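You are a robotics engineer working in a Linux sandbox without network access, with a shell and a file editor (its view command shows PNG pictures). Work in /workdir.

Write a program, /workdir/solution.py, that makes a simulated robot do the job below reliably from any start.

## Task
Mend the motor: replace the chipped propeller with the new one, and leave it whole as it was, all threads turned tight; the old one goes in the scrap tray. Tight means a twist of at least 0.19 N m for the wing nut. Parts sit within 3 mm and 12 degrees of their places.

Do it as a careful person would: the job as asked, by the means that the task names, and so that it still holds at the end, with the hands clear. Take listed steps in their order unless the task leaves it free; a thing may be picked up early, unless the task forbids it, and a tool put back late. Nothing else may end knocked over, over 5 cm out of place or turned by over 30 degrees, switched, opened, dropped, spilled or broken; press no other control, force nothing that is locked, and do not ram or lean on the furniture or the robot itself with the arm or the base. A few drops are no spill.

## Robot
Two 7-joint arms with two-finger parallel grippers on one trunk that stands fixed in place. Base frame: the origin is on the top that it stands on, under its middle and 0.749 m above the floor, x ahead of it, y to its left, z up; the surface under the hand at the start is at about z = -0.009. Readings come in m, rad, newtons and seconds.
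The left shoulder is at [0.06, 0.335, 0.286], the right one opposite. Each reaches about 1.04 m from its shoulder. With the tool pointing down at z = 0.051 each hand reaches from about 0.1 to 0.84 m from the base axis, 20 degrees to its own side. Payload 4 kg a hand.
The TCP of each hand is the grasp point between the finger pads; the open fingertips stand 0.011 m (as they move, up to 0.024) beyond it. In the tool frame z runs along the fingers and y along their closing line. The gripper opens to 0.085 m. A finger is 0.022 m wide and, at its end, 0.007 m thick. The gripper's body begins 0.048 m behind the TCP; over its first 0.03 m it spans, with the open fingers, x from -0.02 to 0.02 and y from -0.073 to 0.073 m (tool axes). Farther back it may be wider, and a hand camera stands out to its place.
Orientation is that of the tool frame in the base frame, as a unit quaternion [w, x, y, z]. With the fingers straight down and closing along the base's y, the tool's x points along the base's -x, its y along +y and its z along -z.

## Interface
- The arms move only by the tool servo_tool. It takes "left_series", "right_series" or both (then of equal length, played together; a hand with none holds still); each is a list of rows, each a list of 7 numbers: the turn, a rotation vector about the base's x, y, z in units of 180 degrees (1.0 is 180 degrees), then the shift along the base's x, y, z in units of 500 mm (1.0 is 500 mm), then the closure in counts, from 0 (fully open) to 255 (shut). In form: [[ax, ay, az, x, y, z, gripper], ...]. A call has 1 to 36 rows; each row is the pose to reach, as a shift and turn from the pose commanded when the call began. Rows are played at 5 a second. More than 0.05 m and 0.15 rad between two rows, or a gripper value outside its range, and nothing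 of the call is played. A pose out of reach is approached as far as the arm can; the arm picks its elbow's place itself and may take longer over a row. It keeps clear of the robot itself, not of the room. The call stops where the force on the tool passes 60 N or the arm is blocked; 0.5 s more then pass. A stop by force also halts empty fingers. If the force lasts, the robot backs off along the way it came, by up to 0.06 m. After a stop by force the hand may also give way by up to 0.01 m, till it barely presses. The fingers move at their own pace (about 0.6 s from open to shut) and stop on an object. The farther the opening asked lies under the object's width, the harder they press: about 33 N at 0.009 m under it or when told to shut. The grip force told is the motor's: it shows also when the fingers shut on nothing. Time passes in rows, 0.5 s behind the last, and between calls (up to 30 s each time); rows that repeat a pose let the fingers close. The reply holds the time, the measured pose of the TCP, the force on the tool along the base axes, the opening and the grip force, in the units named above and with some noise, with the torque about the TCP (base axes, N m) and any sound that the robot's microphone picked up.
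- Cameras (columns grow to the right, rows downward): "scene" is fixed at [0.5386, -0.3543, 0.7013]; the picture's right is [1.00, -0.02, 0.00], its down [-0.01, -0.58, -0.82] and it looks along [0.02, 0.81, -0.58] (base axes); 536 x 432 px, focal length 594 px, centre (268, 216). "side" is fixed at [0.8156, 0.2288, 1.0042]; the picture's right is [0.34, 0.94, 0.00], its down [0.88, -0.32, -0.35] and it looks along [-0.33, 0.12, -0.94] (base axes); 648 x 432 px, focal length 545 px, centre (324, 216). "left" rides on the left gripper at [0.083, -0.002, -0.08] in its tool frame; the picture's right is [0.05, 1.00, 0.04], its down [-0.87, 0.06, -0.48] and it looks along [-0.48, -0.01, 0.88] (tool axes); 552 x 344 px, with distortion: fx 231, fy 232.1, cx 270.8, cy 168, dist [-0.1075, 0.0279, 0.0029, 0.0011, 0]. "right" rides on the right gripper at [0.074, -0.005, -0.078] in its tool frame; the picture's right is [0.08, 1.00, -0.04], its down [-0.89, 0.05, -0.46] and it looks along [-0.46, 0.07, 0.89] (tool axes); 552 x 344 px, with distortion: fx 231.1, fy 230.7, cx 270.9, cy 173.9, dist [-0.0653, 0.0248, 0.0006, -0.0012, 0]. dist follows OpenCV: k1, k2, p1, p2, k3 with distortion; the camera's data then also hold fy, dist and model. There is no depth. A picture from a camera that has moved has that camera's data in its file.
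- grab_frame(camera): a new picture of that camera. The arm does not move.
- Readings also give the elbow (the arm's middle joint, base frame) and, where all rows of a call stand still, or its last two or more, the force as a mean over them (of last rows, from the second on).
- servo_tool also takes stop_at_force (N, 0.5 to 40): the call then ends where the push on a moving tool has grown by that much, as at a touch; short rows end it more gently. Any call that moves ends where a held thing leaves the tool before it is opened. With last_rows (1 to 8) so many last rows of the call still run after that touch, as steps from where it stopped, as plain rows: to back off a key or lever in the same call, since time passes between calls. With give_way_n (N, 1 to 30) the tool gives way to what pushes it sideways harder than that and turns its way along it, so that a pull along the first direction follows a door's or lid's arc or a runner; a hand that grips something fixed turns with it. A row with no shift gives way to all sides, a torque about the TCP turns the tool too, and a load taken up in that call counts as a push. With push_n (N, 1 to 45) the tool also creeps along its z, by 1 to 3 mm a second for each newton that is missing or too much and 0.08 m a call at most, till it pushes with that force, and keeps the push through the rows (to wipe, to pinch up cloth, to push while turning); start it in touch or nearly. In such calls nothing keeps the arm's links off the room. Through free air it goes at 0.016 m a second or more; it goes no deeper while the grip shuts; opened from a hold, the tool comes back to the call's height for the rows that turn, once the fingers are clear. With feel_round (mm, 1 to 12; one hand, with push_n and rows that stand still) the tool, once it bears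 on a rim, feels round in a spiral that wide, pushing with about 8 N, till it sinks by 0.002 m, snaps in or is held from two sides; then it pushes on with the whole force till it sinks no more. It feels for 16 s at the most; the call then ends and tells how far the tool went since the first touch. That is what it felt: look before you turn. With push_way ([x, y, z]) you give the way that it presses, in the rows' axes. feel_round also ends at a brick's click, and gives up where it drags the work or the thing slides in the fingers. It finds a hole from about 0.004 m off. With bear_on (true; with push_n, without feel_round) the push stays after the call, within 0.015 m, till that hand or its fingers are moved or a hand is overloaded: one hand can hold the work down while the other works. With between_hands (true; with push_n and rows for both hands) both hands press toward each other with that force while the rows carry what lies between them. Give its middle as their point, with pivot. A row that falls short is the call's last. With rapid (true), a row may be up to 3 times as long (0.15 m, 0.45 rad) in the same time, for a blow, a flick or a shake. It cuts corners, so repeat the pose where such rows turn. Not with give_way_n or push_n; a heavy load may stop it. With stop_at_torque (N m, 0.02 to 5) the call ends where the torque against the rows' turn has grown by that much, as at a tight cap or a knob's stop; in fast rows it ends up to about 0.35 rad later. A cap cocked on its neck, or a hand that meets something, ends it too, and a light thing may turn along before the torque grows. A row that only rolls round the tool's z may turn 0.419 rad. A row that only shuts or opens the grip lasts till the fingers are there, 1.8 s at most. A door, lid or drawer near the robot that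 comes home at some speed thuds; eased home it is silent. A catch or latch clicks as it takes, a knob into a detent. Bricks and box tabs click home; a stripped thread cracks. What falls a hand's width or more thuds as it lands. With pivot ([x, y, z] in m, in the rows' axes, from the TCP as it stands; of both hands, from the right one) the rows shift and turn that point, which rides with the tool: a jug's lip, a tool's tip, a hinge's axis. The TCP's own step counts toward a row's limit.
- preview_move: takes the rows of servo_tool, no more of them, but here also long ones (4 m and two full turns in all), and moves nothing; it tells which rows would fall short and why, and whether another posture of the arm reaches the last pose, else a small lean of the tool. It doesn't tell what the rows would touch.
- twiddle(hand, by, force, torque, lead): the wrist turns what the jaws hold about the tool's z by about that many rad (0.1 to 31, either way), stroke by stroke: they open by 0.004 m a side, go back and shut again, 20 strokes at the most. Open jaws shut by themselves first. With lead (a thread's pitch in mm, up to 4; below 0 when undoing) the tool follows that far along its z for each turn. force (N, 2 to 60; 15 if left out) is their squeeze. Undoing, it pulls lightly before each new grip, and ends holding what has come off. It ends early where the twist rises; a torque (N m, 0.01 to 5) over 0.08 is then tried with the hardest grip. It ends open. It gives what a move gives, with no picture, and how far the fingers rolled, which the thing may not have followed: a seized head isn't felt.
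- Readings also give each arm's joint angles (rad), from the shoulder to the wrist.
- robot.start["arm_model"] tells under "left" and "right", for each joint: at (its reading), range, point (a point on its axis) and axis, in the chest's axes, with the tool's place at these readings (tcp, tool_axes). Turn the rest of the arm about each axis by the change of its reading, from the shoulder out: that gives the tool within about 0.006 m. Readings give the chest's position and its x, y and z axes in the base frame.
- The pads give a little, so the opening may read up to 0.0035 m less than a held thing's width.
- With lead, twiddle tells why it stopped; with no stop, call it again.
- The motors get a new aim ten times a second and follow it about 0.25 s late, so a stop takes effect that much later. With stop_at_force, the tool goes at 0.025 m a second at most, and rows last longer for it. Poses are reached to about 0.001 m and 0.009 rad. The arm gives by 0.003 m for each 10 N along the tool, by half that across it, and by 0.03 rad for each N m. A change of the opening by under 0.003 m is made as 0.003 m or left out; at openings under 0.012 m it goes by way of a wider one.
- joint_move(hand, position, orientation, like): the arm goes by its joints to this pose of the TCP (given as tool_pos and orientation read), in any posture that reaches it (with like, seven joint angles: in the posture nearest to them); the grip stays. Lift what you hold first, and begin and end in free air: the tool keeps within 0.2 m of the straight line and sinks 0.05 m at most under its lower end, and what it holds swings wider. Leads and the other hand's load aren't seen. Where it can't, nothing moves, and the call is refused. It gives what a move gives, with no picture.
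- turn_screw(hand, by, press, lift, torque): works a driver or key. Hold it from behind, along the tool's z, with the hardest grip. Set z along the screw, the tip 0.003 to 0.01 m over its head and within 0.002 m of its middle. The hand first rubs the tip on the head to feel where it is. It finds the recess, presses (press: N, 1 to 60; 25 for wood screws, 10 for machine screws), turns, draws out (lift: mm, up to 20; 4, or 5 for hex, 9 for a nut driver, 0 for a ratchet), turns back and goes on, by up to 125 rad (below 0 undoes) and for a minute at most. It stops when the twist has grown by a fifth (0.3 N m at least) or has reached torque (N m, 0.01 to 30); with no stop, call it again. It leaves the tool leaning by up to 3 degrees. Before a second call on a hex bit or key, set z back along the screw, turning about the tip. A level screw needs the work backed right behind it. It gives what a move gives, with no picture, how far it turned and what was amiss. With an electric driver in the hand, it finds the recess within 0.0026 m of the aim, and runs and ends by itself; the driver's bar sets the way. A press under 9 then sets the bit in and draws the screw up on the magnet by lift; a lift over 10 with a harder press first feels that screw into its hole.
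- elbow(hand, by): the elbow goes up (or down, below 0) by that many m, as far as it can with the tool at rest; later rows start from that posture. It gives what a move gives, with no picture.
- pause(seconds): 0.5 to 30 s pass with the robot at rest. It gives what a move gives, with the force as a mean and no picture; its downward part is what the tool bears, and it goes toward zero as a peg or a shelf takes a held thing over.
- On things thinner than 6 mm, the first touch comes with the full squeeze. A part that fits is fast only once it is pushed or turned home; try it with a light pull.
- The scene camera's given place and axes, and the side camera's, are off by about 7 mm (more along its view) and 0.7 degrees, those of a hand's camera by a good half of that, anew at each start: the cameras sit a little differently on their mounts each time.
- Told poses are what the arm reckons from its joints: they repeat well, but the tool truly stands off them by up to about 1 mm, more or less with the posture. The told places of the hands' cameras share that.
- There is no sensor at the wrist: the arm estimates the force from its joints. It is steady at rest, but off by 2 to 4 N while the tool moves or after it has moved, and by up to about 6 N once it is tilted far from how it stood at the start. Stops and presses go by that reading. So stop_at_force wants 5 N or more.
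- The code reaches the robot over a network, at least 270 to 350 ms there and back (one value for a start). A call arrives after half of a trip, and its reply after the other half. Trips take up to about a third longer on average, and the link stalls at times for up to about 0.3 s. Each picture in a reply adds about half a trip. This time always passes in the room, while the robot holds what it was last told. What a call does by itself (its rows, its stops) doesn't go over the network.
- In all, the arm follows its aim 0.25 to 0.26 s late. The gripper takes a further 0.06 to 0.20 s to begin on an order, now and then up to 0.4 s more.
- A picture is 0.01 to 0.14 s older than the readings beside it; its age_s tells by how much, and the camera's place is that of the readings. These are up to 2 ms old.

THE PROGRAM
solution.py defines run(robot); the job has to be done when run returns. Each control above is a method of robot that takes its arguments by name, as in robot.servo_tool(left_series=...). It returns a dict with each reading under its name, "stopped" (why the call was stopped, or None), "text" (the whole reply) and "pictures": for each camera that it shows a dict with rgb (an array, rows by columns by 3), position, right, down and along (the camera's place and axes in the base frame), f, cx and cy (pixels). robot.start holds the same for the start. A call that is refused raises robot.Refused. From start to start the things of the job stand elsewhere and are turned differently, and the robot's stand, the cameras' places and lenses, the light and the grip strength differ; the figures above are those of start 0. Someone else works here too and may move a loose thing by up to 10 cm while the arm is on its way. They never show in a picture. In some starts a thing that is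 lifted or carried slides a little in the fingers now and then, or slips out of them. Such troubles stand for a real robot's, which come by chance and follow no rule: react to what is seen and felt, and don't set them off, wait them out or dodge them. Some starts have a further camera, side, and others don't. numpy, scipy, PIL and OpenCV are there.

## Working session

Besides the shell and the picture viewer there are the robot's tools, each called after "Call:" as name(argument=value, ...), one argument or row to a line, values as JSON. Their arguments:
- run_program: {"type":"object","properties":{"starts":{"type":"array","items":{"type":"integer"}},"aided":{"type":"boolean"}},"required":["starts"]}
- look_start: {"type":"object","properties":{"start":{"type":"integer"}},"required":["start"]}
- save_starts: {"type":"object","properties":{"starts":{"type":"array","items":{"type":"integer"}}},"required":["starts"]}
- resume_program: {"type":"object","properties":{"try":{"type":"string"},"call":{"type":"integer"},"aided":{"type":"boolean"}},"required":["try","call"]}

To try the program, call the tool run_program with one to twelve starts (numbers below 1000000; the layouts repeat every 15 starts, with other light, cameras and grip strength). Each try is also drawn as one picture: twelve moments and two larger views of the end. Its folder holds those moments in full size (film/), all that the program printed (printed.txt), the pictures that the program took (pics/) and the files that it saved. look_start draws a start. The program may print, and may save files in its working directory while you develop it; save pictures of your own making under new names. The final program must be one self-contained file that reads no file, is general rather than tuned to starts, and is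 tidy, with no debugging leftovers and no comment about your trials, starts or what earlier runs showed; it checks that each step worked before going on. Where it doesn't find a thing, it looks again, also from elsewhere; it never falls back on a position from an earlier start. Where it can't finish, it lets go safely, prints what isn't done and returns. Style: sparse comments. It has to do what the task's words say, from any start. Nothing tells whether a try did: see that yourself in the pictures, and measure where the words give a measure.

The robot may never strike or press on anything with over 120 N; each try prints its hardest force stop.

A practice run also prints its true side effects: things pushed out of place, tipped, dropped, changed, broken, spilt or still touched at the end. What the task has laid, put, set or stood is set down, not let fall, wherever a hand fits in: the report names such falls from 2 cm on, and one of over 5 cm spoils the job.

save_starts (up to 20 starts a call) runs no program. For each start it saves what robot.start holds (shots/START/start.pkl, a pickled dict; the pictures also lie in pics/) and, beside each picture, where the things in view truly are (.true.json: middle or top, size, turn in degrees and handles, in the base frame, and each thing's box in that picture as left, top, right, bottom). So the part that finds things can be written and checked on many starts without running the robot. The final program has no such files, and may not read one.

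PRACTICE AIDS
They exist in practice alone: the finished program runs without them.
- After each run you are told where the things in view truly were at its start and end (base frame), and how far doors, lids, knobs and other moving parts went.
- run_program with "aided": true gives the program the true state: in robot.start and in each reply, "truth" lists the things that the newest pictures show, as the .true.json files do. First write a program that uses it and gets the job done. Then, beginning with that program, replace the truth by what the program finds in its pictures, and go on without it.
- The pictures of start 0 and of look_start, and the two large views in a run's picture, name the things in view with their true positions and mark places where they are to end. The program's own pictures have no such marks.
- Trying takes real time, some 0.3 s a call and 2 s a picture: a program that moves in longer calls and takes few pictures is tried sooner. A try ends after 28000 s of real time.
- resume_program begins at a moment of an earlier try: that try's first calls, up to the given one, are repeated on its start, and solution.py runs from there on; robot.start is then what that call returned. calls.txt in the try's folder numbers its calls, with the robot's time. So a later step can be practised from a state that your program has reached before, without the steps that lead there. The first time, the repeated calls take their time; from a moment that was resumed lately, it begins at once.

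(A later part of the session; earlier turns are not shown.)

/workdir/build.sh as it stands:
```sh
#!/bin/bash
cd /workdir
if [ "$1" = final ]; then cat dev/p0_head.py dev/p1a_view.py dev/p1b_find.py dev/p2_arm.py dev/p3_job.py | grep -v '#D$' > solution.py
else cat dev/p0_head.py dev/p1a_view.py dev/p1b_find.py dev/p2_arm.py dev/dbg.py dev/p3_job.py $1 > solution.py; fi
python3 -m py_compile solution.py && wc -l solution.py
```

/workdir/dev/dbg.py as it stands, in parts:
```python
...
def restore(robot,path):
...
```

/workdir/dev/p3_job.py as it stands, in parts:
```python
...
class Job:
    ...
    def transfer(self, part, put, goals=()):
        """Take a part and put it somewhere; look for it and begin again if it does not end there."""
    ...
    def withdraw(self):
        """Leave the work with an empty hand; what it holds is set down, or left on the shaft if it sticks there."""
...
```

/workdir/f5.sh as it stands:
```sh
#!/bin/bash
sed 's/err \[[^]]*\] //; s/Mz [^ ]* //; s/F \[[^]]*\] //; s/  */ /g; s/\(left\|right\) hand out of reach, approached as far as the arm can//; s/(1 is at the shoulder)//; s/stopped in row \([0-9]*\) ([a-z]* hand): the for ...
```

```bash
cd /workdir && grep -n "STATE drop" runs/083_start1001/log.txt; awk '/t=3[3-9][0-9]\./{p=1} p' runs/083_start1001/log.txt | cut -c1-210 | sed 's/err \[[^]]*\] //' | head -120
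```

```text
118:STATE drop294 t=294.1 [-0.29   0.091  0.276  2.396 -0.234  0.88  -0.475]
172:STATE drop414 t=414.3 [ 0.649  0.387 -0.03   2.098  0.117  0.738  0.661]
   closed t=331.2 p [ 0.2314 -0.3754  0.0963] yaw 106.3 roll -1.03 lean [14.6  4.3] F [ 1.2 -0.6  1.5] Mz 0.1 open 0.0503  
   go t=335.6 p [ 0.2313 -0.3757  0.1812] yaw 106.3 roll -1.03 lean [14.6  4.3] F [ 1.3  0.9 -1.4] Mz -0.05 open 0.0503  
== put chipped propeller
   go t=339.9 p [ 0.2821 -0.5629  0.1802] yaw -168.4 roll 1.01 lean [-3.  14.9] F [ 0.2  1.  -0.1] Mz -0.09 open 0.0503  
tray scrap tray #29 [ 0.2802 -0.5659  0.0096] yaw 86.9 tilt 0.0 score 0.43 ERR [ 5.2 -0.9  0.6] yaw -0.1 tilt 0
   go t=342.8 p [ 0.2823 -0.5625  0.0643] yaw -168.5 roll 1.01 lean [-2.9 14.8] F [ 0.6 -2.1 -0.3] Mz -0.13 open 0.0503  
regard chipped propeller #30 [ 0.2796 -0.5629  0.0534] yaw 176.4 tilt 0.2 score 0.62 ERR [-0.4  0.1  0.4] yaw -0.6 tilt 0
   shift [ 0.2 -0.1  0.2] turn [0.  0.  0.1] 
   go t=344.7 p [ 0.2817 -0.5633  0.0604] yaw -168.5 roll 1.01 lean [-2.9 14.8] F [0.6 0.8 0.6] Mz 0.15 open 0.0503  
   go t=348.5 p [ 0.2822 -0.5632  0.0306] yaw -168.5 roll 1.01 lean [-3.  14.8] F [ 0.8 -1.   1.5] Mz 0.0 open 0.0503 stopped in row 15 (right hand): the force on the tool changed by as muc
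   go t=352.6 p [ 0.2823 -0.5632  0.1805] yaw -168.5 roll 1.01 lean [-3.  14.8] F [ 1.9  0.9 -0.1] Mz -0.1 open 0.0688  
again chipped propeller #31 [ 0.2797 -0.564   0.0191] yaw 176.5 tilt 0.0 score 0.69 ERR [-0.3 -0.   0.1] yaw -0.5 tilt 0
STATE mount_new propeller t=352.6 [-0.243  0.34   0.499  1.974  0.058  1.026  0.897]
== take new propeller
   go t=357.7 p [ 0.1888 -0.1173  0.1801] yaw -168.9 roll -0.83 lean [-3.1 14.9] F [ 0.4 -0.3  0.4] Mz -0.17 open 0.0768  
again new propeller #32 [ 0.1582 -0.1233  0.0156] yaw 176.1 tilt 0.0 score 0.82 ERR [ 0.2 -0.3  0.6] yaw 0.1 tilt 0
   reach t=363.4 p [ 0.1751 -0.1204  0.0788] yaw -169.0 roll -0.88 lean [-2.9 15. ] F [ 1.1 -0.6 -0.4] Mz 0.13 open 0.0768  
again new propeller #33 [ 0.1583 -0.1231  0.0156] yaw 176.1 tilt 0.0 score 0.78 ERR [ 0.3 -0.1  0.6] yaw 0.1 tilt 0
   reach t=367.1 p [ 0.1614 -0.1228  0.0259] yaw -169.0 roll -0.92 lean [-2.9 15. ] F [0.9 0.1 1.3] Mz -0.1 open 0.0768  
again new propeller #34 [ 0.1584 -0.1231  0.0156] yaw 176.1 tilt 0.0 score 0.71 ERR [ 0.4 -0.1  0.6] yaw 0.1 tilt 0
   eased t=369.3 p [ 0.1615 -0.1227  0.026 ] yaw -169.0 roll -0.92 lean [-2.9 15. ] F [0.9 0.2 1.4] Mz -0.1 open 0.0528  
   closed t=371.1 p [ 0.1616 -0.1227  0.026 ] yaw -169.0 roll -0.92 lean [-2.8 14.9] F [0.5 0.4 0.8] Mz -0.11 open 0.05  
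   go t=372.5 p [ 0.1654 -0.1212  0.0378] yaw -168.9 roll -0.91 lean [-2.9 14.8] F [-0.7 -2.1 -1.1] Mz -0.31 open 0.05  
   go t=374.5 p [ 0.1902 -0.1163  0.13  ] yaw -169.0 roll -0.83 lean [-2.8 14.9] F [ 0.4  0.9 -0.3] Mz -0.11 open 0.05  
== put new propeller
   go t=376.4 p [ 0.1899 -0.1169  0.1808] yaw -169.0 roll -0.83 lean [-2.8 14.9] F [ 1.4  0.5 -1.7] Mz -0.29 open 0.05  
   go t=380.4 p [ 0.2315 -0.3747  0.18  ] yaw 110.8 roll -0.95 lean [14.   5.5] F [-0.7 -0.1 -1. ] Mz -0.16 open 0.05  
regard new propeller #35 [ 0.2306 -0.3716  0.1694] yaw 95.8 tilt 0.1 score 0.79 ERR [ 0.6 -0.6  0.4] yaw -0.2 tilt 0
   shift [-0.4 -0.3  0.1] turn [-0.  0. -0.] 
   go t=382.7 p [ 0.2317 -0.3757  0.1589] yaw 110.8 roll -0.95 lean [14.   5.3] F [-0.2 -0.4 -0.1] Mz 0.14 open 0.05  
   go t=390.7 p [ 0.2314 -0.3753  0.0962] yaw 110.8 roll -0.95 lean [14.1  5.5] F [ 0.8 -0.8  1.9] Mz 0.22 open 0.05 stopped in row 29 (right hand): the force on the tool changed by as much as
past end new propeller 55.0
mounted new propeller #36 [ 0.2304 -0.3723  0.0857] yaw 95.7 tilt 0.0 score 0.63 ERR [ 0.4 -0.3  0.7] yaw -0.3 tilt 0
over seat 0.1 -0.0
   go t=395.1 p [ 0.2308 -0.3757  0.1804] yaw 110.8 roll -0.95 lean [13.9  5.2] F [ 1.5  0.1 -0.4] Mz -0.09 open 0.0688  
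again new propeller #37 [ 0.2304 -0.3721  0.0855] yaw 95.9 tilt 0.0 score 0.74 ERR [ 0.4 -0.1  0.5] yaw -0.1 tilt 0
STATE mount_washer t=395.1 [ 0.073  0.023  0.646  2.36  -0.202  0.984 -0.503]
== take washer
   go t=402.1 p [ 0.3266 -0.1406  0.1806] yaw -98.1 roll 0.81 lean [-5.9  1.1] F [ 0.7 -0.3 -0.6] Mz -0.12 open 0.0517  
again washer #38 [ 0.3253 -0.1525  0.0031] yaw 28.5 tilt 0.0 score 0.70 ERR [0.3 0.5 0.1] yaw -1.5 tilt 0
   reach t=407.9 p [ 0.3258 -0.146   0.0794] yaw -98.2 roll 0.83 lean [-5.8  1.2] F [-1.2  1.  -0.4] Mz 0.01 open 0.0517  
again washer #39 [ 0.3251 -0.1529  0.0031] yaw 28.2 tilt 0.0 score 0.70 ERR [0.1 0.1 0.1] yaw -1.8 tilt 0
   reach t=411.8 p [ 0.3253 -0.1521  0.0245] yaw -98.2 roll 0.84 lean [-5.8  1.2] F [-0.5 -0.2  2.6] Mz 0.11 open 0.0517  
again washer #40 [ 0.3246 -0.153   0.0031] yaw 28.4 tilt 0.0 score 0.02 ERR [-56.4  42.    0.1] yaw -4.6 tilt 0
   go t=414.3 p [ 0.3273 -0.1424  0.1188] yaw -98.2 roll 0.82 lean [-5.8  1.2] F [-0.8  0.9 -0.3] Mz -0.26 open 0.0517  
STATE drop414 t=414.3 [ 0.649  0.387 -0.03   2.098  0.117  0.738  0.661]
   go t=416.2 p [ 0.327  -0.1421  0.1813] yaw -98.2 roll 0.82 lean [-5.8  1.2] F [ 0.6  0.6 -0.1] Mz -0.29 open 0.0517  
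part_in washer #43 [ 0.3814 -0.1951  0.0031] yaw -8.5 tilt 0.0 score 0.74 ERR [ 0.4 -0.1  0.1] yaw -41.5 tilt 0
part_in washer #43 [ 0.4791 -0.3979  0.0128] yaw 114.0 tilt 86.3 score 0.58 ERR [  98.1 -202.9    9.8] yaw 81.0 tilt 0
== take washer
   go t=445.4 p [ 0.3485 -0.1692  0.1809] yaw -38.8 roll 1.96 lean [-13.4 -16.4] F [0.5 0.  2.1] Mz 0.01 open 0.0524  
again washer #44 [ 0.3809 -0.1943  0.0031] yaw -8.2 tilt 0.0 score 0.73 ERR [-0.1  0.7  0.1] yaw -41.2 tilt 0
   reach t=451.3 p [ 0.3632 -0.1807  0.0765] yaw -38.9 roll 2.01 lean [-13.4 -16.4] F [-0.2 -1.9  1.8] Mz 0.12 open 0.0524  
again washer #45 [ 0.381  -0.1944  0.0031] yaw -10.8 tilt 0.0 score 0.75 ERR [0.  0.6 0.1] yaw -43.8 tilt 0
   reach t=455.2 p [ 0.3784 -0.1931  0.0261] yaw -38.3 roll 2.06 lean [-13.  -16.4] F [-1.8 -0.9  3.4] Mz 0.12 open 0.0524  
again washer #46 [ 0.3811 -0.1944  0.0031] yaw -8.9 tilt 0.0 score 0.66 ERR [0.1 0.6 0.1] yaw -41.9 tilt 0
   eased t=459.9 p [ 0.3801 -0.1932  0.0244] yaw -38.8 roll 2.06 lean [-13.1 -16.4] F [-1.5  0.2  2.9] Mz -0.08 open 0.0283  
   closed t=461.1 p [ 0.3801 -0.1931  0.0246] yaw -38.8 roll 2.06 lean [-13.1 -16.4] F [-1.4 -0.3  2.8] Mz 0.01 open 0.026  
   go t=462.5 p [ 0.3775 -0.1908  0.0344] yaw -38.8 roll 2.05 lean [-13.1 -16.4] F [ 0.8 -0.3 -0.6] Mz -0.06 open 0.026  
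   go t=464.5 p [ 0.3517 -0.1696  0.1226] yaw -38.8 roll 1.96 lean [-13.1 -16.4] F [ 0.9  0.  -0.5] Mz -0.16 open 0.026  
== put washer
   go t=466.4 p [ 0.3515 -0.1691  0.1797] yaw -38.8 roll 1.96 lean [-13.1 -16.4] F [-1.1  0.4  0.6] Mz 0.0 open 0.026  
   go t=473.0 p [ 0.2332 -0.3731  0.1795] yaw 155.7 roll -0.18 lean [ 8.6 19.2] F [ 0.1 -0.3 -0.8] Mz -0.01 open 0.026  
regard washer #47 [ 0.2311 -0.3723  0.1575] yaw -175.5 tilt 0.1 score 0.61 ERR [ 0.1 -0.3 -0.5] yaw -37.5 tilt 0
   shift [ 0.1  0.1 -0.2] turn [ 0.4 -0.   1.1] 
   go t=475.3 p [ 0.2329 -0.373   0.157 ] yaw 156.6 roll -0.16 lean [ 8.4 19.4] F [ 1.6 -0.7  1.8] Mz 0.0 open 0.026  
   go t=482.7 p [ 0.2322 -0.3727  0.1283] yaw 156.6 roll -0.16 lean [ 8.4 19.4] F [0.8 0.3 2.3] Mz 0.23 open 0.026 stopped in row 15 (right hand): the force on the tool changed by as much a
past end washer 21.8
mounted washer #48 [ 0.231 -0.372  0.107] yaw -173.3 tilt 0.0 score 0.69 ERR [ 1.  0. -0.] yaw -36.3 tilt 0
over seat -0.1 -0.8
   go t=486.4 p [ 0.2323 -0.3729  0.1807] yaw 157.1 roll -0.16 lean [ 8.2 19.4] F [ 0.3 -0.5  0.1] Mz -0.12 open 0.0441  
again washer #49 [ 0.2306 -0.3719  0.1063] yaw -174.8 tilt 0.0 score 0.63 ERR [ 0.6  0.1 -0.7] yaw -37.8 tilt 0
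STATE screw_on_wing nut t=486.4 [ 0.012  0.175  0.37   2.227 -0.086  1.119  0.016]
== take wing nut
   go t=491.8 p [ 0.3307 -0.2418  0.1805] yaw -89.5 roll 1.27 lean [0.1 0.2] F [-1.9 -0.1  0.9] Mz -0.09 open 0.068  
again wing nut #50 [ 0.3309 -0.2424  0.0091] yaw -179.3 tilt 0.0 score 0.84 ERR [-0.1 -0.4  0.1] yaw 0.7 tilt 0
   reach t=497.2 p [ 0.331  -0.242   0.0809] yaw -89.6 roll 1.27 lean [0.1 0.2] F [ 0.8 -0.3  0.9] Mz 0.04 open 0.068  
again wing nut #51 [ 0.3306 -0.2424  0.0091] yaw -180.0 tilt 0.0 score 0.85 ERR [-0.4 -0.4  0.1] yaw 0.0 tilt 0
   reach t=501.1 p [ 0.3304 -0.2423  0.0257] yaw -90.2 roll 1.26 lean [0.1 0.2] F [ 0.2 -0.6  1. ] Mz 0.14 open 0.068  
again wing nut #52 [ 0.3307 -0.2425  0.0091] yaw 179.7 tilt 0.0 score 0.83 ERR [-0.3 -0.5  0.1] yaw -0.3 tilt 0
   eased t=503.4 p [ 0.3305 -0.2422  0.0259] yaw -90.2 roll 1.26 lean [0.1 0.2] F [ 0.2 -0.6  1. ] Mz 0.13 open 0.0441  
   closed t=505.2 p [ 0.3305 -0.2422  0.026 ] yaw -90.2 roll 1.26 lean [0.1 0.2] F [ 0.1 -0.7  1.7] Mz 0.12 open 0.0441  
   go t=506.6 p [ 0.3307 -0.2418  0.038 ] yaw -90.2 roll 1.26 lean [0.1 0.2] F [ 1.  -0.7 -0.2] Mz -0.24 open 0.0441  
   go t=508.6 p [ 0.3311 -0.2418  0.1335] yaw -90.0 roll 1.26 lean [0.1 0.1] F [ 1.9 -0.1  0.8] Mz -0.3 open 0.0441  
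== put wing nut
   go t=510.2 p [ 0.3309 -0.2416  0.1814] yaw -90.2 roll 1.26 lean [0.1 0.2] F [ 1.1 -1.1 -0.2] Mz -0.22 open 0.0441  
   go t=513.8 p [ 0.2303 -0.372   0.1805] yaw -174.3 roll 0.34 lean [0.5 1.9] F [-1.   0.7  0.5] Mz -0.05 open 0.0441  
regard wing nut #53 [ 0.2298 -0.3719  0.1634] yaw 95.0 tilt 1.9 score 0.87 ERR [-0.2  0.1  0.4] yaw -1.0 tilt 2
   shift [0.  0.  0.1] turn [0.2 0.1 0.7] 
   go t=516.1 p [ 0.2304 -0.3722  0.1594] yaw -173.7 roll 0.35 lean [0.5 2.1] F [ 0.1  0.3 -0.2] Mz 0.11 open 0.0441  
   go t=519.4 p [ 0.2311 -0.3724  0.1486] yaw -173.7 roll 0.35 lean [0.5 2.1] F [ 0.  -0.1  1.7] Mz 0.27 open 0.0441 stopped in row 6 (right hand): the force on the tool changed by as much 
past end wing nut 2.6
   turned t=522.4 p [ 0.2307 -0.3727  0.1475] yaw 107.5 roll -1.02 lean [0.7 1.3] F [-3.5 -4.9  5. ] Mz -0.14 open 0.0441  
   turned t=527.1 p [ 0.2305 -0.3725  0.147 ] yaw 28.7 roll -2.40 lean [0.6 1.8] F [-2.7 -3.7  7.7] Mz 0.0 open 0.0441  
   go t=528.7 p [ 0.2305 -0.3725  0.1471] yaw 28.7 roll -2.40 lean [0.5 1.8] F [ 0.1 -4.1 -7.9] Mz -0.01 open 0.0441  
   pulled 0.1
   go t=529.7 p [ 0.2305 -0.3725  0.1471] yaw 28.6 roll -2.40 lean [0.5 1.8] F [-2.2 -3.8  1.5] Mz -0.02 open 0.0441  
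nut wing nut #54 [ 0.2302 -0.3725  0.1304] yaw -61.8 tilt 0.0 score 0.88 ERR [ 0.2 -0.5  0.4] yaw 0.2 tilt 0
   height 7.9 seen 8.3
   closed t=537.9 p [ 0.2315 -0.3721  0.1467] yaw -151.8 roll 0.74 lean [0.4 2. ] F [ 0.  -0.6 -0.7] Mz 0.11 open 0.0441  
   turned t=541.3 p [ 0.2306 -0.3732  0.1461] yaw 75.9 roll -1.57 lean [0.3 1.1] F [-2.4 -1.2  1.3] Mz 0.02 open 0.0441  
   twist -0.12
nut wing nut #55 [ 0.2306 -0.3724  0.1299] yaw -14.3 tilt 0.0 score 0.86 ERR [ 0.6 -0.4 -0.1] yaw -0.3 tilt 0
   height 7.6 seen 7.8
   closed t=549.5 p [ 0.231  -0.3718  0.1465] yaw -104.3 roll 1.56 lean [0.5 2.1] F [-2.   2.1  2.3] Mz -0.17 open 0.0445  
   turned t=554.2 p [ 0.2306 -0.3729  0.1453] yaw 75.6 roll -1.57 lean [0.3 0.9] F [-3.1 -2.  -1.9] Mz 0.02 open 0.0441  
   twist 0.08
nut wing nut #56 [ 0.2305 -0.3723  0.1293] yaw -14.9 tilt 0.0 score 0.85 ERR [ 0.5 -0.3  0.3] yaw 0.1 tilt 0
   height 6.9 seen 7.2
   closed t=564.3 p [ 0.231  -0.3724  0.1464] yaw -104.8 roll 1.55 lean [0.6 2. ] F [ 0.2 -0.7  1.4] Mz -0.07 open 0.0445  
   turned t=569.2 p [ 0.2307 -0.3722  0.1455] yaw 76.1 roll -1.57 lean [0.4 1. ] F [-3.3  0.2  3.9] Mz -0.18 open 0.0441  
   twist 0.0
nut wing nut #57 [ 0.2305 -0.3727  0.1287] yaw -13.8 tilt 0.0 score 0.85 ERR [ 0.5 -0.7  0.7] yaw 0.2 tilt 0
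   height 6.3 seen 6.6
   closed t=577.4 p [ 0.2309 -0.3721  0.146 ] yaw -103.9 roll 1.57 lean [0.3 1.8] F [-0.5 -0.6  0.1] Mz 0.03 open 0.0445  
   turned t=581.6 p [ 0.2306 -0.3725  0.145 ] yaw 76.1 roll -1.57 lean [0.5 0.8] F [-2.5 -0.4  2.8] Mz -0.13 open 0.0441  
   twist -0.16
nut wing nut #58 [ 0.2305 -0.3724  0.1278] yaw -14.0 tilt 0.0 score 0.86 ERR [ 0.5 -0.4 -0.2] yaw -0.0 tilt 0
   height 5.7 seen 5.7
   closed t=589.9 p [ 0.2309 -0.3725  0.1451] yaw -104.1 roll 1.57 lean [0.5 2. ] F [ 0.1 -0.7  0.5] Mz -0.07 open 0.0445  
```

View /workdir/runs/083_start1001/film.png

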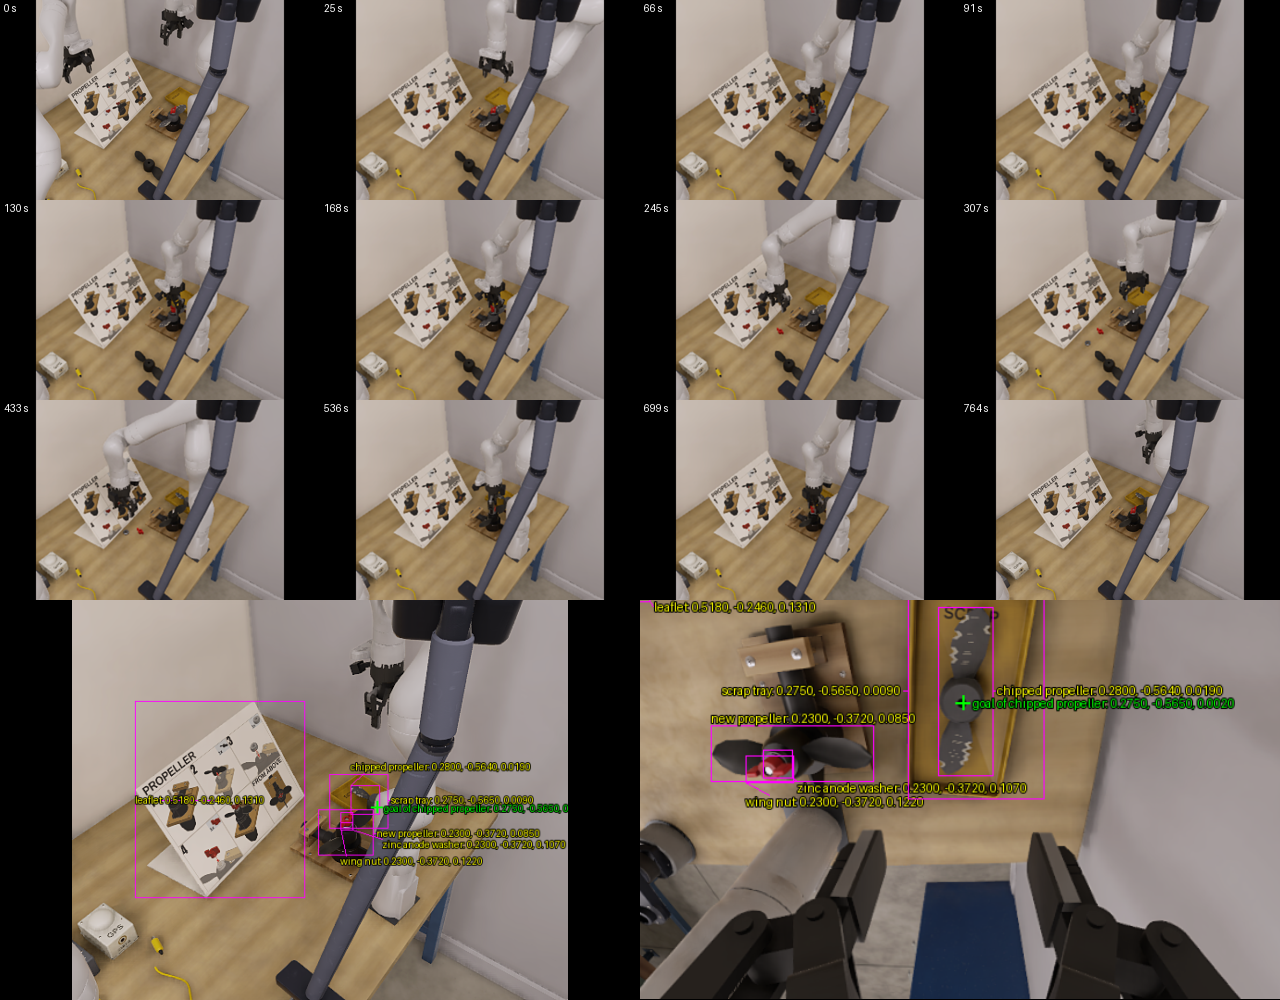

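```bash
cd /workdir && grep -n "STATE drop294" -B9 -A6 runs/083_start1001/log.txt | cut -c1-230 | sed 's/err \[[^]]*\] //'; echo; grep  "STATE drop" -B6 -A75 runs/083_start1019/log.txt | ./f5.sh 150
```

```text
109-again washer #25 [ 0.3254 -0.1529  0.0031] yaw 21.9 tilt 0.0 score 0.76 ERR [0.4 0.1 0.1] yaw -8.1 tilt 0
110-STATE scrap_chipped propeller t=276.2 [ 0.347  0.267 -0.391  2.035  0.223  0.939  0.719]
111-== take chipped propeller
112-   go t=282.8 p [ 0.231  -0.3751  0.181 ] yaw 110.5 roll -0.95 lean [13.9  5.3] F [2.9 1.2 0.5] Mz 0.05 open 0.0749  
113-   go t=285.0 p [ 0.2314 -0.3749  0.1212] yaw 110.5 roll -0.95 lean [13.9  5.3] F [-0.6  0.3 -1.2] Mz 0.07 open 0.0749  
114-   go t=287.4 p [ 0.2315 -0.3749  0.0964] yaw 110.5 roll -0.95 lean [13.9  5.3] F [-0.5  0.   1.8] Mz 0.18 open 0.0749  
115-   closed t=289.3 p [ 0.2315 -0.3748  0.0963] yaw 110.5 roll -0.95 lean [13.9  5.3] F [-0.3  0.   2. ] Mz 0.16 open 0.0503  
116-   go t=292.4 p [ 0.2312 -0.3749  0.1566] yaw 110.5 roll -0.96 lean [13.8  5.2] F [ 1.4  0.1 -1. ] Mz -0.03 open 0.0283 stopped in row 13 (right hand): the held thing left the tool; the commanded pose is now the
117-   DROPPED t=292.4 p [ 0.2312 -0.3749  0.1566] yaw 110.5 roll -0.96 lean [13.8  5.2] F [ 1.4  0.1 -1. ] Mz -0.03 open 0.0283 stopped in row 13 (right hand): the held thing left the tool; the commanded pose is no
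118:STATE drop294 t=294.1 [-0.29   0.091  0.276  2.396 -0.234  0.88  -0.475]
119-   go t=295.5 p [ 0.2308 -0.3745  0.181 ] yaw 110.5 roll -0.96 lean [13.8  5.2] F [ 0.5 -0.5 -0.7] Mz -0.04 open 0.068  
120-part_in chipped propeller #28 [ 0.4435 -0.2512  0.0164] yaw 80.8 tilt 175.5 score 0.23 ERR [213.5 121.8 -68.6] yaw -11.2 tilt 0
121-part_in chipped propeller #28 [0.     0.     0.0156] yaw 0.0 tilt 0.0 score 0.00 ERR [-230.   373.   -69.4] yaw 88.0 tilt 0
122-part_in chipped propeller #28 [ 0.2306 -0.3728  0.0854] yaw 91.4 tilt 0.0 score 0.61 ERR [0.6 0.2 0.4] yaw -0.6 tilt 0
123-== take chipped propeller
124-   go t=324.6 p [ 0.2317 -0.3756  0.181 ] yaw 106.2 roll -1.03 lean [14.6  4.3] F [1.6 1.4 0.3] Mz 0.04 open 0.0739  

again washer #37 [ 0.6134 0.2633 -0.0022] yaw 103.0 tilt 0.0 score 0.65 ERR [-0.6 -0.7 0.8] yaw 21.0 tilt 0
 eased t=355.4 p [0.6141 0.2632 0.0196] yaw -115.5 roll 1.24 lean [0.2 0.1] open 0.0276 
 closed t=356.6 p [0.6141 0.2632 0.0196] yaw -115.5 roll 1.24 lean [0.2 0.1] open 0.026 
 go t=358.1 p [0.6145 0.2629 0.032 ] yaw -115.5 roll 1.24 lean [0.2 0.1] open 0.026 
 go t=360.0 p [0.6153 0.2629 0.1273] yaw -115.5 roll 1.25 lean [0.1 0.1] open 0.0 stopped in row 6 (left hand): the held thing left the tool; the comm
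 DROPPED t=360.0 p [0.6153 0.2629 0.1273] yaw -115.5 roll 1.25 lean [0.1 0.1] open 0.0 stopped in row 6 (left hand): the held thing left the tool; the
STATE drop361 t=361.5 [ 0.403 0.789 0.527 1.354 -0.407 1.108 -0.948]
 go t=363.4 p [0.6157 0.2629 0.1758] yaw -115.5 roll 1.25 lean [0.1 0.1] open 0.0439 
part_in washer #40 [ 0.6361 0.2616 -0.0022] yaw 6.7 tilt 0.0 score 0.37 ERR [ 0.1 2.6 -8.2] yaw -20.3 tilt 90
part_in washer #40 [0.6356 0.2603 0.0075] yaw 25.5 tilt 95.4 score 0.60 ERR [-0.4 1.3 1.5] yaw -1.5 tilt 90
== take washer
 go t=392.6 p [0.6376 0.2552 0.1756] yaw -63.3 roll 2.17 lean [2. 1.1] open 0.052 
again washer #41 [0.6354 0.2592 0.0074] yaw 27.9 tilt 87.3 score 0.45 ERR [-0.6 0.2 1.4] yaw 0.9 tilt 90
 reach t=398.5 p [0.6364 0.2571 0.0726] yaw -63.3 roll 2.16 lean [2.1 1. ] open 0.052 
again washer #42 [0.6356 0.2595 0.0073] yaw 27.5 tilt 89.4 score 0.54 ERR [-0.4 0.5 1.3] yaw 0.5 tilt 90
 reach t=402.5 p [0.6352 0.2593 0.0174] yaw -63.3 roll 2.16 lean [2.1 1. ] open 0.052 
again washer #43 [0.6355 0.2593 0.0073] yaw 26.7 tilt 90.4 score 0.69 ERR [-0.5 0.3 1.3] yaw -0.3 tilt 90
 eased t=406.2 p [0.6358 0.2588 0.0176] yaw -63.3 roll 2.16 lean [2.1 1. ] open 0.0279 
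 closed t=407.9 p [0.6359 0.2587 0.0176] yaw -63.3 roll 2.16 lean [2.1 1. ] open 0.0256 
 go t=409.4 p [0.636 0.2581 0.0298] yaw -63.3 roll 2.16 lean [2.1 1. ] open 0.0256 
 go t=411.4 p [0.6371 0.2546 0.1259] yaw -63.3 roll 2.17 lean [2.1 1. ] open 0.0256 
 go t=413.3 p [0.6374 0.2546 0.1762] yaw -63.3 roll 2.17 lean [2.1 1. ] open 0.0256 
 go t=416.3 p [0.6134 0.2632 0.1761] yaw -119.8 roll 1.17 lean [-2.4 1.4] open 0.0256 
spot [ 0.613 0.263 -0.007] clear 0.065 valid 1.0 0.0
 go t=419.5 p [0.6134 0.2628 0.0529] yaw -119.8 roll 1.17 lean [-2.4 1.4] open 0.0256 
regard washer #45 [0.6132 0.2622 0.042 ] yaw -30.4 tilt 85.7 score 0.75 ERR [-0.8 -0.8 1. ] yaw -2.4 tilt 95
 shift [-0.1 0.1 0.4] turn [ 6.8 -4.5 -0. ] TIPPED
 go t=421.9 p [0.6119 0.2633 0.0487] yaw -119.6 roll 1.17 lean [-2. -6.3] open 0.0256 
 go t=424.7 p [0.6117 0.2635 0.0311] yaw -119.6 roll 1.17 lean [-2. -6.3] open 0.026 TOUCH 10
 go t=427.3 p [0.6119 0.2626 0.1762] yaw -119.7 roll 1.17 lean [-2. -6.4] open 0.026 
 go t=430.7 p [0.6731 0.3443 0.1752] yaw -179.8 roll -0.02 lean [-7. -1.6] open 0.026 
spot [ 0.673 0.343 -0.007] clear 0.07000000000000005 valid 1.0 0.0
 go t=433.9 p [0.6727 0.3442 0.0526] yaw -180.0 roll -0.02 lean [-7. -1.6] open 0.026 
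regard washer #47 [0.6721 0.3411 0.0283] yaw -89.6 tilt 90.9 score 0.60 ERR [-0.9 -0.9 0.3] yaw 0.4 tilt 90
 shift [-1.2 -0. 13.6] turn [-0.1 0.9 -0.4] TIPPED
 go t=435.9 p [0.674 0.3459 0.0621] yaw 179.7 roll -0.03 lean [-6.7 -0.7] open 0.026 
 go t=440.0 p [0.6743 0.3459 0.0312] yaw 179.7 roll -0.03 lean [-6.7 -0.7] open 0.026 TOUCH 16
 go t=444.1 p [0.674 0.3462 0.1756] yaw 179.7 roll -0.03 lean [-6.7 -0.7] open 0.0439 
 go t=447.5 p [0.6165 0.3431 0.1756] yaw -179.8 roll -0.02 lean [ 0.1 -27. ] open 0.052 
again washer #48 [0.6741 0.341 0.0074] yaw -90.1 tilt 92.1 score 0.63 ERR [ 0.1 -2. 1.4] yaw -0.1 tilt 90
 reach t=451.5 p [0.6174 0.3411 0.1175] yaw -179.8 roll -0.02 lean [ 0.1 -26.9] open 0.052 
again washer #49 [0.6743 0.3414 0.0075] yaw -91.3 tilt 94.0 score 0.60 ERR [ 0.3 -1.6 1.5] yaw -1.3 tilt 90
 reach t=455.5 p [0.6432 0.3412 0.0692] yaw -179.8 roll -0.02 lean [ 0.1 -27. ] open 0.052 
again washer #50 [0.6728 0.3413 0.0073] yaw -91.4 tilt 90.3 score 0.52 ERR [-1.2 -1.7 1.3] yaw -1.4 tilt 90
 reach t=459.4 p [0.6663 0.341 0.0203] yaw -179.9 roll -0.02 lean [ 0. -27.] open 0.052 
again washer #51 [0.6733 0.3417 0.0074] yaw -90.5 tilt 88.5 score 0.59 ERR [-0.7 -1.3 1.4] yaw -0.5 tilt 90
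 eased t=463.0 p [0.6671 0.3414 0.0203] yaw -179.9 roll -0.02 lean [ 0. -27.] open 0.0279 
 closed t=464.2 p [0.6671 0.3414 0.0204] yaw -179.9 roll -0.02 lean [ 0. -27.] open 0.026 
 go t=465.7 p [0.6619 0.3413 0.0306] yaw -179.9 roll -0.02 lean [ 0. -27.] open 0.026 
 go t=467.7 p [0.6182 0.3414 0.1151] yaw -179.8 roll -0.02 lean [ 0.1 -27. ] open 0.026 
 go t=469.6 p [0.6187 0.3408 0.1754] yaw -179.8 roll -0.02 lean [ 0.1 -27. ] open 0.026 
 go t=475.1 p [0.6685 0.3352 0.1745] yaw 60.2 roll -2.10 lean [ 32.2 -18.6] open 0.026 
spot [ 0.673 0.343 -0.007] clear 0.07000000000000005 valid 0.7603305785123967 0.0
 go t=478.3 p [0.6686 0.3351 0.0491] yaw 59.7 roll -2.10 lean [ 32.2 -18.8] open 0.026 
regard washer #53 [0.6731 0.3431 0.0373] yaw 140.0 tilt 23.2 score 0.80 ERR [-0.9 -1.9 0.3] yaw -30.0 tilt 154
 shift [-0.2 0.1 0.6] turn [ 8.8 -2.5 5.4] TIPPED
 go t=480.6 p [0.6707 0.3342 0.0448] yaw 68.4 roll -1.96 lean [34.1 -9.1] open 0.026 
 go t=484.1 p [0.6707 0.334 0.0205] yaw 68.3 roll -1.96 lean [34.1 -9.2] open 0.026 TOUCH 13
 go t=488.3 p [0.6707 0.3339 0.1749] yaw 68.4 roll -1.96 lean [34. -9.2] open 0.0439 
 JOINTS [-0.035 0.211 -0.033 1.258 0.007 1.676 1.951] t=494.7 p [0.4596 0.3324 0.42 ] yaw 68.2 roll -1.96 lean [-0.1 0.1] open 0.0439 
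 go t=500.7 p [0.6718 0.3407 0.1751] yaw 179.9 roll -0.02 lean [0.2 0.1] open 0.052 
again washer #54 [ 0.6727 0.3408 -0.0022] yaw 145.6 tilt 0.0 score 0.81 
 reach t=506.5 p [0.6724 0.3412 0.074 ] yaw 179.9 roll -0.02 lean [0.2 0.1] open 0.052 
again washer #55 [ 0.6727 0.3408 -0.0022] yaw 144.1 tilt 0.0 score 0.76 
 reach t=510.6 p [0.6727 0.3407 0.0193] yaw 179.9 roll -0.02 lean [0.2 0.1] open 0.052 
again washer #56 [ 0.6724 0.3407 -0.0022] yaw 138.2 tilt 0.0 score 0.63 
 eased t=512.8 p [0.6729 0.3407 0.0196] yaw 179.9 roll -0.02 lean [ 0.2 -0. ] open 0.0279 
 closed t=514.1 p [0.6729 0.3406 0.0197] yaw 179.9 roll -0.02 lean [ 0.2 -0. ] open 0.0276 
 go t=515.5 p [0.6731 0.3411 0.032 ] yaw 179.9 roll -0.02 lean [ 0.2 -0. ] open 0.0276 
 go t=517.6 p [0.6728 0.3407 0.127 ] yaw 179.9 roll -0.02 lean [ 0.2 -0. ] open 0.0276 
== put washer
 go t=519.5 p [0.6736 0.3405 0.1755] yaw 179.9 roll -0.02 lean [ 0.2 -0. ] open 0.0276 
 go t=522.1 p [0.5229 0.3976 0.1757] yaw -165.7 roll 0.11 lean [-0.2 -0.1] open 0.0276 
regard washer #57 [0.5229 0.3974 0.1538] yaw 174.9 tilt 0.3 score 0.70 ERR [-1.1 -0.6 0.8] yaw -25.1 tilt 180
 shift [-0. 0.1 0.4] turn [ 0. 0. -10.7] 
 go t=524.6 p [0.5231 0.3984 0.1529] yaw -176.3 roll -0.08 lean [-0. 0.1] open 0.0276 
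 go t=532.2 p [0.5233 0.398 0.1232] yaw -176.2 roll -0.08 lean [-0. 0.1] open 0.0276 TOUCH 15
past end washer 21.5
mounted washer #58 [0.5235 0.398 0.1021] yaw 164.6 tilt 0.0 score 0.52 ERR [-0.5 -0. 1.1] yaw -25.4 tilt 180
over seat 0.3 -0.5
 go t=536.1 p [0.5227 0.3976 0.176 ] yaw -176.2 roll -0.08 lean [0. 0.] open 0.0439 
again washer #59 [0.5233 0.3982 0.1019] yaw 160.7 tilt 0.0 score 0.69 ERR [-0.7 0.2 0.9] yaw -29.3 tilt 180
```

```bash
cd /workdir && python3 - <<'EOF'
import glob,cv2,numpy as np
fs=sorted(f for f in glob.glob('runs/083_start1019/pics/*_left.png') if '000_' not in f)
ims=[cv2.resize(cv2.imread(fs[i])[120:260,200:370],None,fx=4,fy=4,interpolation=cv2.INTER_CUBIC) for i in (37,56)]
cv2.imwrite('v/m.png',np.hstack(ims))
EOF
```

```text
(no output)
```

View /workdir/v/m.png

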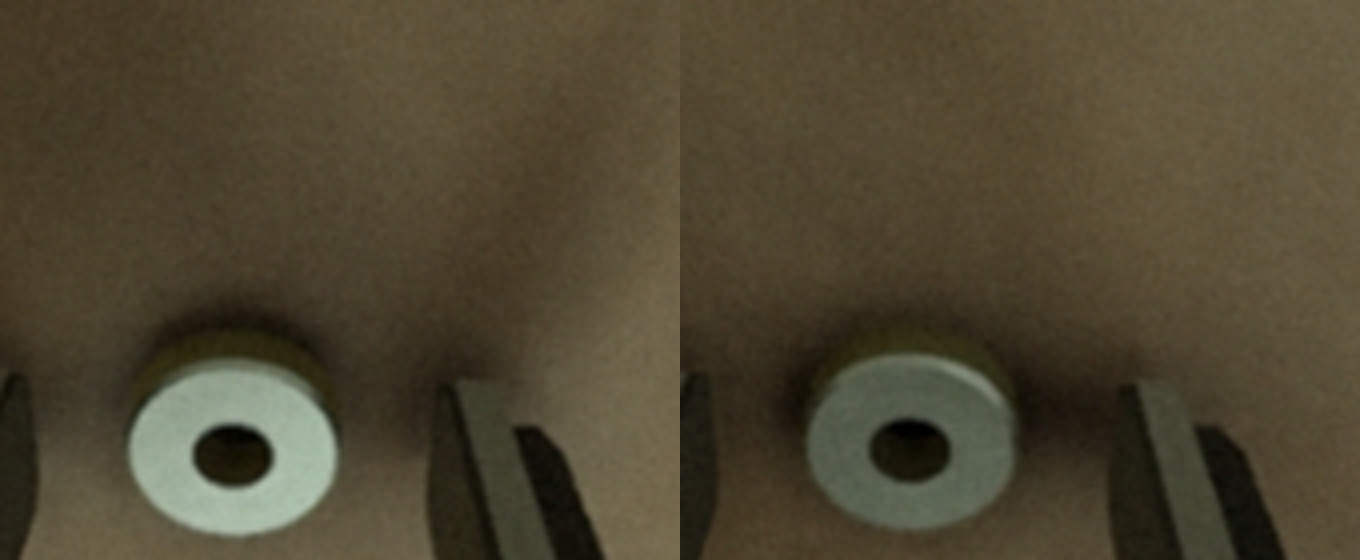

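```bash
cd /workdir && cat > dev/x10.py <<'EOF'
def run(robot):
    job=restore(robot,'/workdir/runs/083_start1023/state_screw_on_wing_nut.pkl')
    for a in job.arms: a.aim=(a.p,a.R); a.width=a.opening
    try:
        job.transfer(job.nut,job.screw_on)
        print('OK')
    except (Failed,robot.Refused) as e: print('FAILED',e)
    job.withdraw()
EOF
./build.sh dev/x10.py
```

```text
1539 solution.py
```

Call:
resume_program(
  try="082_start1023",
  call=197,
  aided=true,
)

```text
start 1023: the program ran to its end; ended at 686 s after 143 calls; force stops 0; side effects: none; picture: runs/084_start1023/film.png
truly, at the start (base frame, m): new propeller middle [0.281, 0.29, 0.011], turned -41.0 degrees; zinc anode washer middle [0.5, 0.37, 0.103], turned 44.0 degrees; wing nut middle [0.5, 0.37, 0.118], turned 44.0 degrees; chipped propeller middle [0.5, 0.37, 0.081], turned 44.0 degrees; scrap tray top [0.621, 0.512, -0.002], turned 33.0 degrees; leaflet middle [0.36, 0.656, 0.127], turned 31.0 degrees; scrap tray middle [0.621, 0.512, 0.005], turned 33.0 degrees; yellow plug middle [0.066, 0.166, 0.002], turned 86.0 degrees
truly, at the end (base frame, m): new propeller middle [0.5, 0.369, 0.081], turned 44.0 degrees; zinc anode washer middle [0.501, 0.37, 0.103], turned 60.0 degrees; wing nut middle [0.5, 0.37, 0.118], turned -138.0 degrees; chipped propeller middle [0.621, 0.511, 0.015], turned -57.0 degrees; scrap tray top [0.621, 0.512, -0.002], turned 33.0 degrees; scrap tray middle [0.621, 0.512, 0.005], turned 33.0 degrees; leaflet middle [0.36, 0.656, 0.127], turned 31.0 degrees
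The wing nut is not where it should be; looking for it.
The wing nut is not where it should be; looking for it.
The wing nut stands against a twist of 0.57 N m.
OK
```

```bash
cd /workdir && head -45 runs/084_start1023/log.txt | ./f5.sh 150
```

```text
STATE screw_on_wing nut t=386.4 [ 0.361 0.476 0.143 1.682 -0.079 0.986 0.333]
== take wing nut
 go t=388.1 p [0.5003 0.2103 0.1762] yaw 150.0 roll -0.26 lean [-0. -0.1] open 0.0675 
again wing nut #0 [0.4996 0.2097 0.005 ] yaw 60.1 tilt 0.0 score 0.00 ERR [ 56.6 -78.3 -0. ] yaw 13.1 tilt 0
 go t=390.5 p [0.5003 0.2105 0.2715] yaw 150.0 roll -0.26 lean [-0. -0.1] open 0.0675 
STATE drop390 t=390.5 [ 0.361 0.379 0.145 1.504 -0.056 1.262 0.314]
part_in wing nut #3 [0.4425 0.2882 0.005 ] yaw 47.0 tilt 0.0 score 0.74 ERR [-0.5 0.2 -0. ] yaw -0.0 tilt 0
part_in wing nut #3 [ 0.4417 0.2899 -0.0004] yaw 51.3 tilt 162.1 score 0.45 ERR [-1.3 1.9 -5.4] yaw 4.3 tilt 0
== take wing nut
 go t=416.7 p [0.4069 0.2502 0.1762] yaw -133.0 roll 1.05 lean [ 17.3 -16.1] open 0.0337 
again wing nut #4 [0.4428 0.288 0.005 ] yaw 47.0 tilt 0.0 score 0.70 ERR [-0.2 -0. -0. ] yaw -0.0 tilt 0
 reach t=422.5 p [0.4228 0.2665 0.0716] yaw -132.9 roll 0.99 lean [ 17.3 -16.1] open 0.0337 
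again wing nut #5 [0.4426 0.288 0.005 ] yaw 47.7 tilt 0.0 score 0.73 ERR [-0.4 -0. -0. ] yaw 0.7 tilt 0
 reach t=426.1 p [0.438 0.2826 0.0211] yaw -132.4 roll 0.96 lean [ 17.5 -16. ] open 0.0337 
again wing nut #6 [0.4427 0.2878 0.005 ] yaw 47.2 tilt 0.0 score 0.25 ERR [-0.3 -0.2 -0. ] yaw 0.2 tilt 0
 go t=428.5 p [0.4126 0.2549 0.1082] yaw -132.5 roll 1.04 lean [ 17.5 -16. ] open 0.0337 
STATE drop428 t=428.5 [ 1.084 0.483 0.707 2.262 0.236 0.389 -1.497]
 go t=430.3 p [0.4119 0.2546 0.1767] yaw -132.4 roll 1.04 lean [ 17.5 -16. ] open 0.0337 
part_in wing nut #9 [0.4429 0.2879 0.005 ] yaw 47.0 tilt 0.0 score 0.59 ERR [-0.1 -0.1 -0. ] yaw -0.0 tilt 0
part_in wing nut #9 [0.4434 0.2879 0.0112] yaw 51.6 tilt 154.0 score 0.37 ERR [ 0.4 -0.1 6.2] yaw 4.6 tilt 0
== take wing nut
 go t=460.7 p [0.4076 0.2502 0.1768] yaw -133.4 roll 1.05 lean [ 17.6 -16.3] open 0.0332 
again wing nut #10 [0.4427 0.288 0.005 ] yaw 47.2 tilt 0.0 score 0.71 ERR [-0.3 0. -0. ] yaw 0.2 tilt 0
 reach t=466.5 p [0.4232 0.2666 0.0719] yaw -132.9 roll 1.00 lean [ 17.6 -16.1] open 0.0332 
again wing nut #11 [0.4426 0.2879 0.005 ] yaw 47.6 tilt 0.0 score 0.74 ERR [-0.4 -0.1 -0. ] yaw 0.6 tilt 0
 reach t=470.1 p [0.4377 0.2828 0.0217] yaw -132.5 roll 0.96 lean [ 17.9 -16. ] open 0.0332 
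again wing nut #12 [0.4427 0.288 0.005 ] yaw 47.3 tilt 0.0 score 0.28 ERR [-0.3 0. -0. ] yaw 0.3 tilt 0
 eased t=472.2 p [0.4377 0.2827 0.0219] yaw -132.5 roll 0.96 lean [ 17.8 -16.1] open 0.022 
 closed t=473.4 p [0.4377 0.2827 0.0219] yaw -132.5 roll 0.96 lean [ 17.8 -16.1] open 0.022 
 go t=474.8 p [0.4347 0.2793 0.0325] yaw -132.5 roll 0.97 lean [ 17.8 -16.1] open 0.022 
 go t=476.7 p [0.4092 0.2511 0.1194] yaw -132.5 roll 1.06 lean [ 17.8 -16. ] open 0.022 
 go t=478.5 p [0.4096 0.2508 0.1771] yaw -132.5 roll 1.06 lean [ 17.7 -16.1] open 0.022 
 go t=480.7 p [0.4945 0.2072 0.1764] yaw -150.1 roll 0.80 lean [ 11.8 -20.8] open 0.022 
spot [ 0.5 0.21 -0.006] clear 0.07905694150420949 valid 0.24793388429752067 0.0
 go t=483.5 p [0.4934 0.2068 0.0564] yaw -150.1 roll 0.80 lean [ 11.7 -20.7] open 0.022 
regard wing nut #14 [0.4999 0.2102 0.039 ] yaw 29.4 tilt 0.3 score 0.72 ERR [-0.1 0.2 0. ] yaw 0.4 tilt 0
 shift [-0.3 0.2 0.7] turn [-0.2 0. 0.4] 
 go t=485.3 p [0.4937 0.2064 0.0517] yaw -149.7 roll 0.81 lean [ 11.9 -20.6] open 0.022 
 go t=489.2 p [0.4941 0.2068 0.0219] yaw -149.7 roll 0.81 lean [ 11.9 -20.6] open 0.022 TOUCH 15
 go t=493.0 p [0.4943 0.207 0.1763] yaw -149.7 roll 0.81 lean [ 11.9 -20.7] open 0.0381 
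 go t=497.4 p [0.5001 0.2102 0.1764] yaw 120.0 roll -0.78 lean [0.1 0.2] open 0.068 
again wing nut #15 [0.5008 0.2104 0.005 ] yaw 30.2 tilt 0.0 score 0.78 ERR [-0.2 0.4 -0. ] yaw 0.2 tilt 0
 reach t=502.8 p [0.5018 0.2109 0.077 ] yaw 120.0 roll -0.78 lean [0.1 0.2] open 0.068 
again wing nut #16 [0.5008 0.2104 0.005 ] yaw 29.6 tilt 0.0 score 0.78 ERR [-0.2 0.4 -0. ] yaw -0.4 tilt 0
 reach t=506.6 p [0.5011 0.2111 0.0219] yaw 119.5 roll -0.79 lean [0.3 0.2] open 0.068 
```

```bash
cd /workdir && ./build.sh && cat ev.sh f5.sh
```

```text
1531 solution.py
#!/bin/bash
# short event summary of runs
for d in runs/$1_*; do echo "## $d"; grep -hE "twist|DROPPED|FEEL|TIPPED|out of reach" $d/log.txt | awk '/twist/{t=t" "$2; next} /out of reach/{o++; next} {print substr($0,1,110)} END{n=split(t,a," "); printf "   twists"; for(i=n-3;i<=n;i++) printf " %s",a[i]; print "  oor",o+0}' ; echo "   worked $(grep -c WORKED $d/log.txt) mounted: $(grep -h '^mounted' $d/log.txt | sed 's/.*score \([0-9.]*\).*/\1/' | tr '\n' ' ') seat: $(grep -h '^over seat' $d/log.txt | cut -d' ' -f3,4 | tr '\n' ',') minagain $(grep -h '^again' $d/log.txt | sed 's/.*score \([0-9.]*\).*/\1/' | sort | head -2 | tr '\n' ' ') minnut $(grep -h '^nut' $d/log.txt | sed 's/.*score \([0-9.]*\).*/\1/' | sort | head -1) minregard $(grep -h '^regard' $d/log.txt | sed 's/.*score \([0-9.]*\).*/\1/' | sort | head -1)"; done
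#!/bin/bash
sed 's/err \[[^]]*\] //; s/Mz [^ ]* //; s/F \[[^]]*\] //; s/  */ /g; s/\(left\|right\) hand out of reach, approached as far as the arm can//; s/(1 is at the shoulder)//; s/stopped in row \([0-9]*\) ([a-z]* hand): the force.*/TOUCH \1/' | sed "s/ \['head pan[^]]*\]'\]//" | cut -c1-${1:-200}
```

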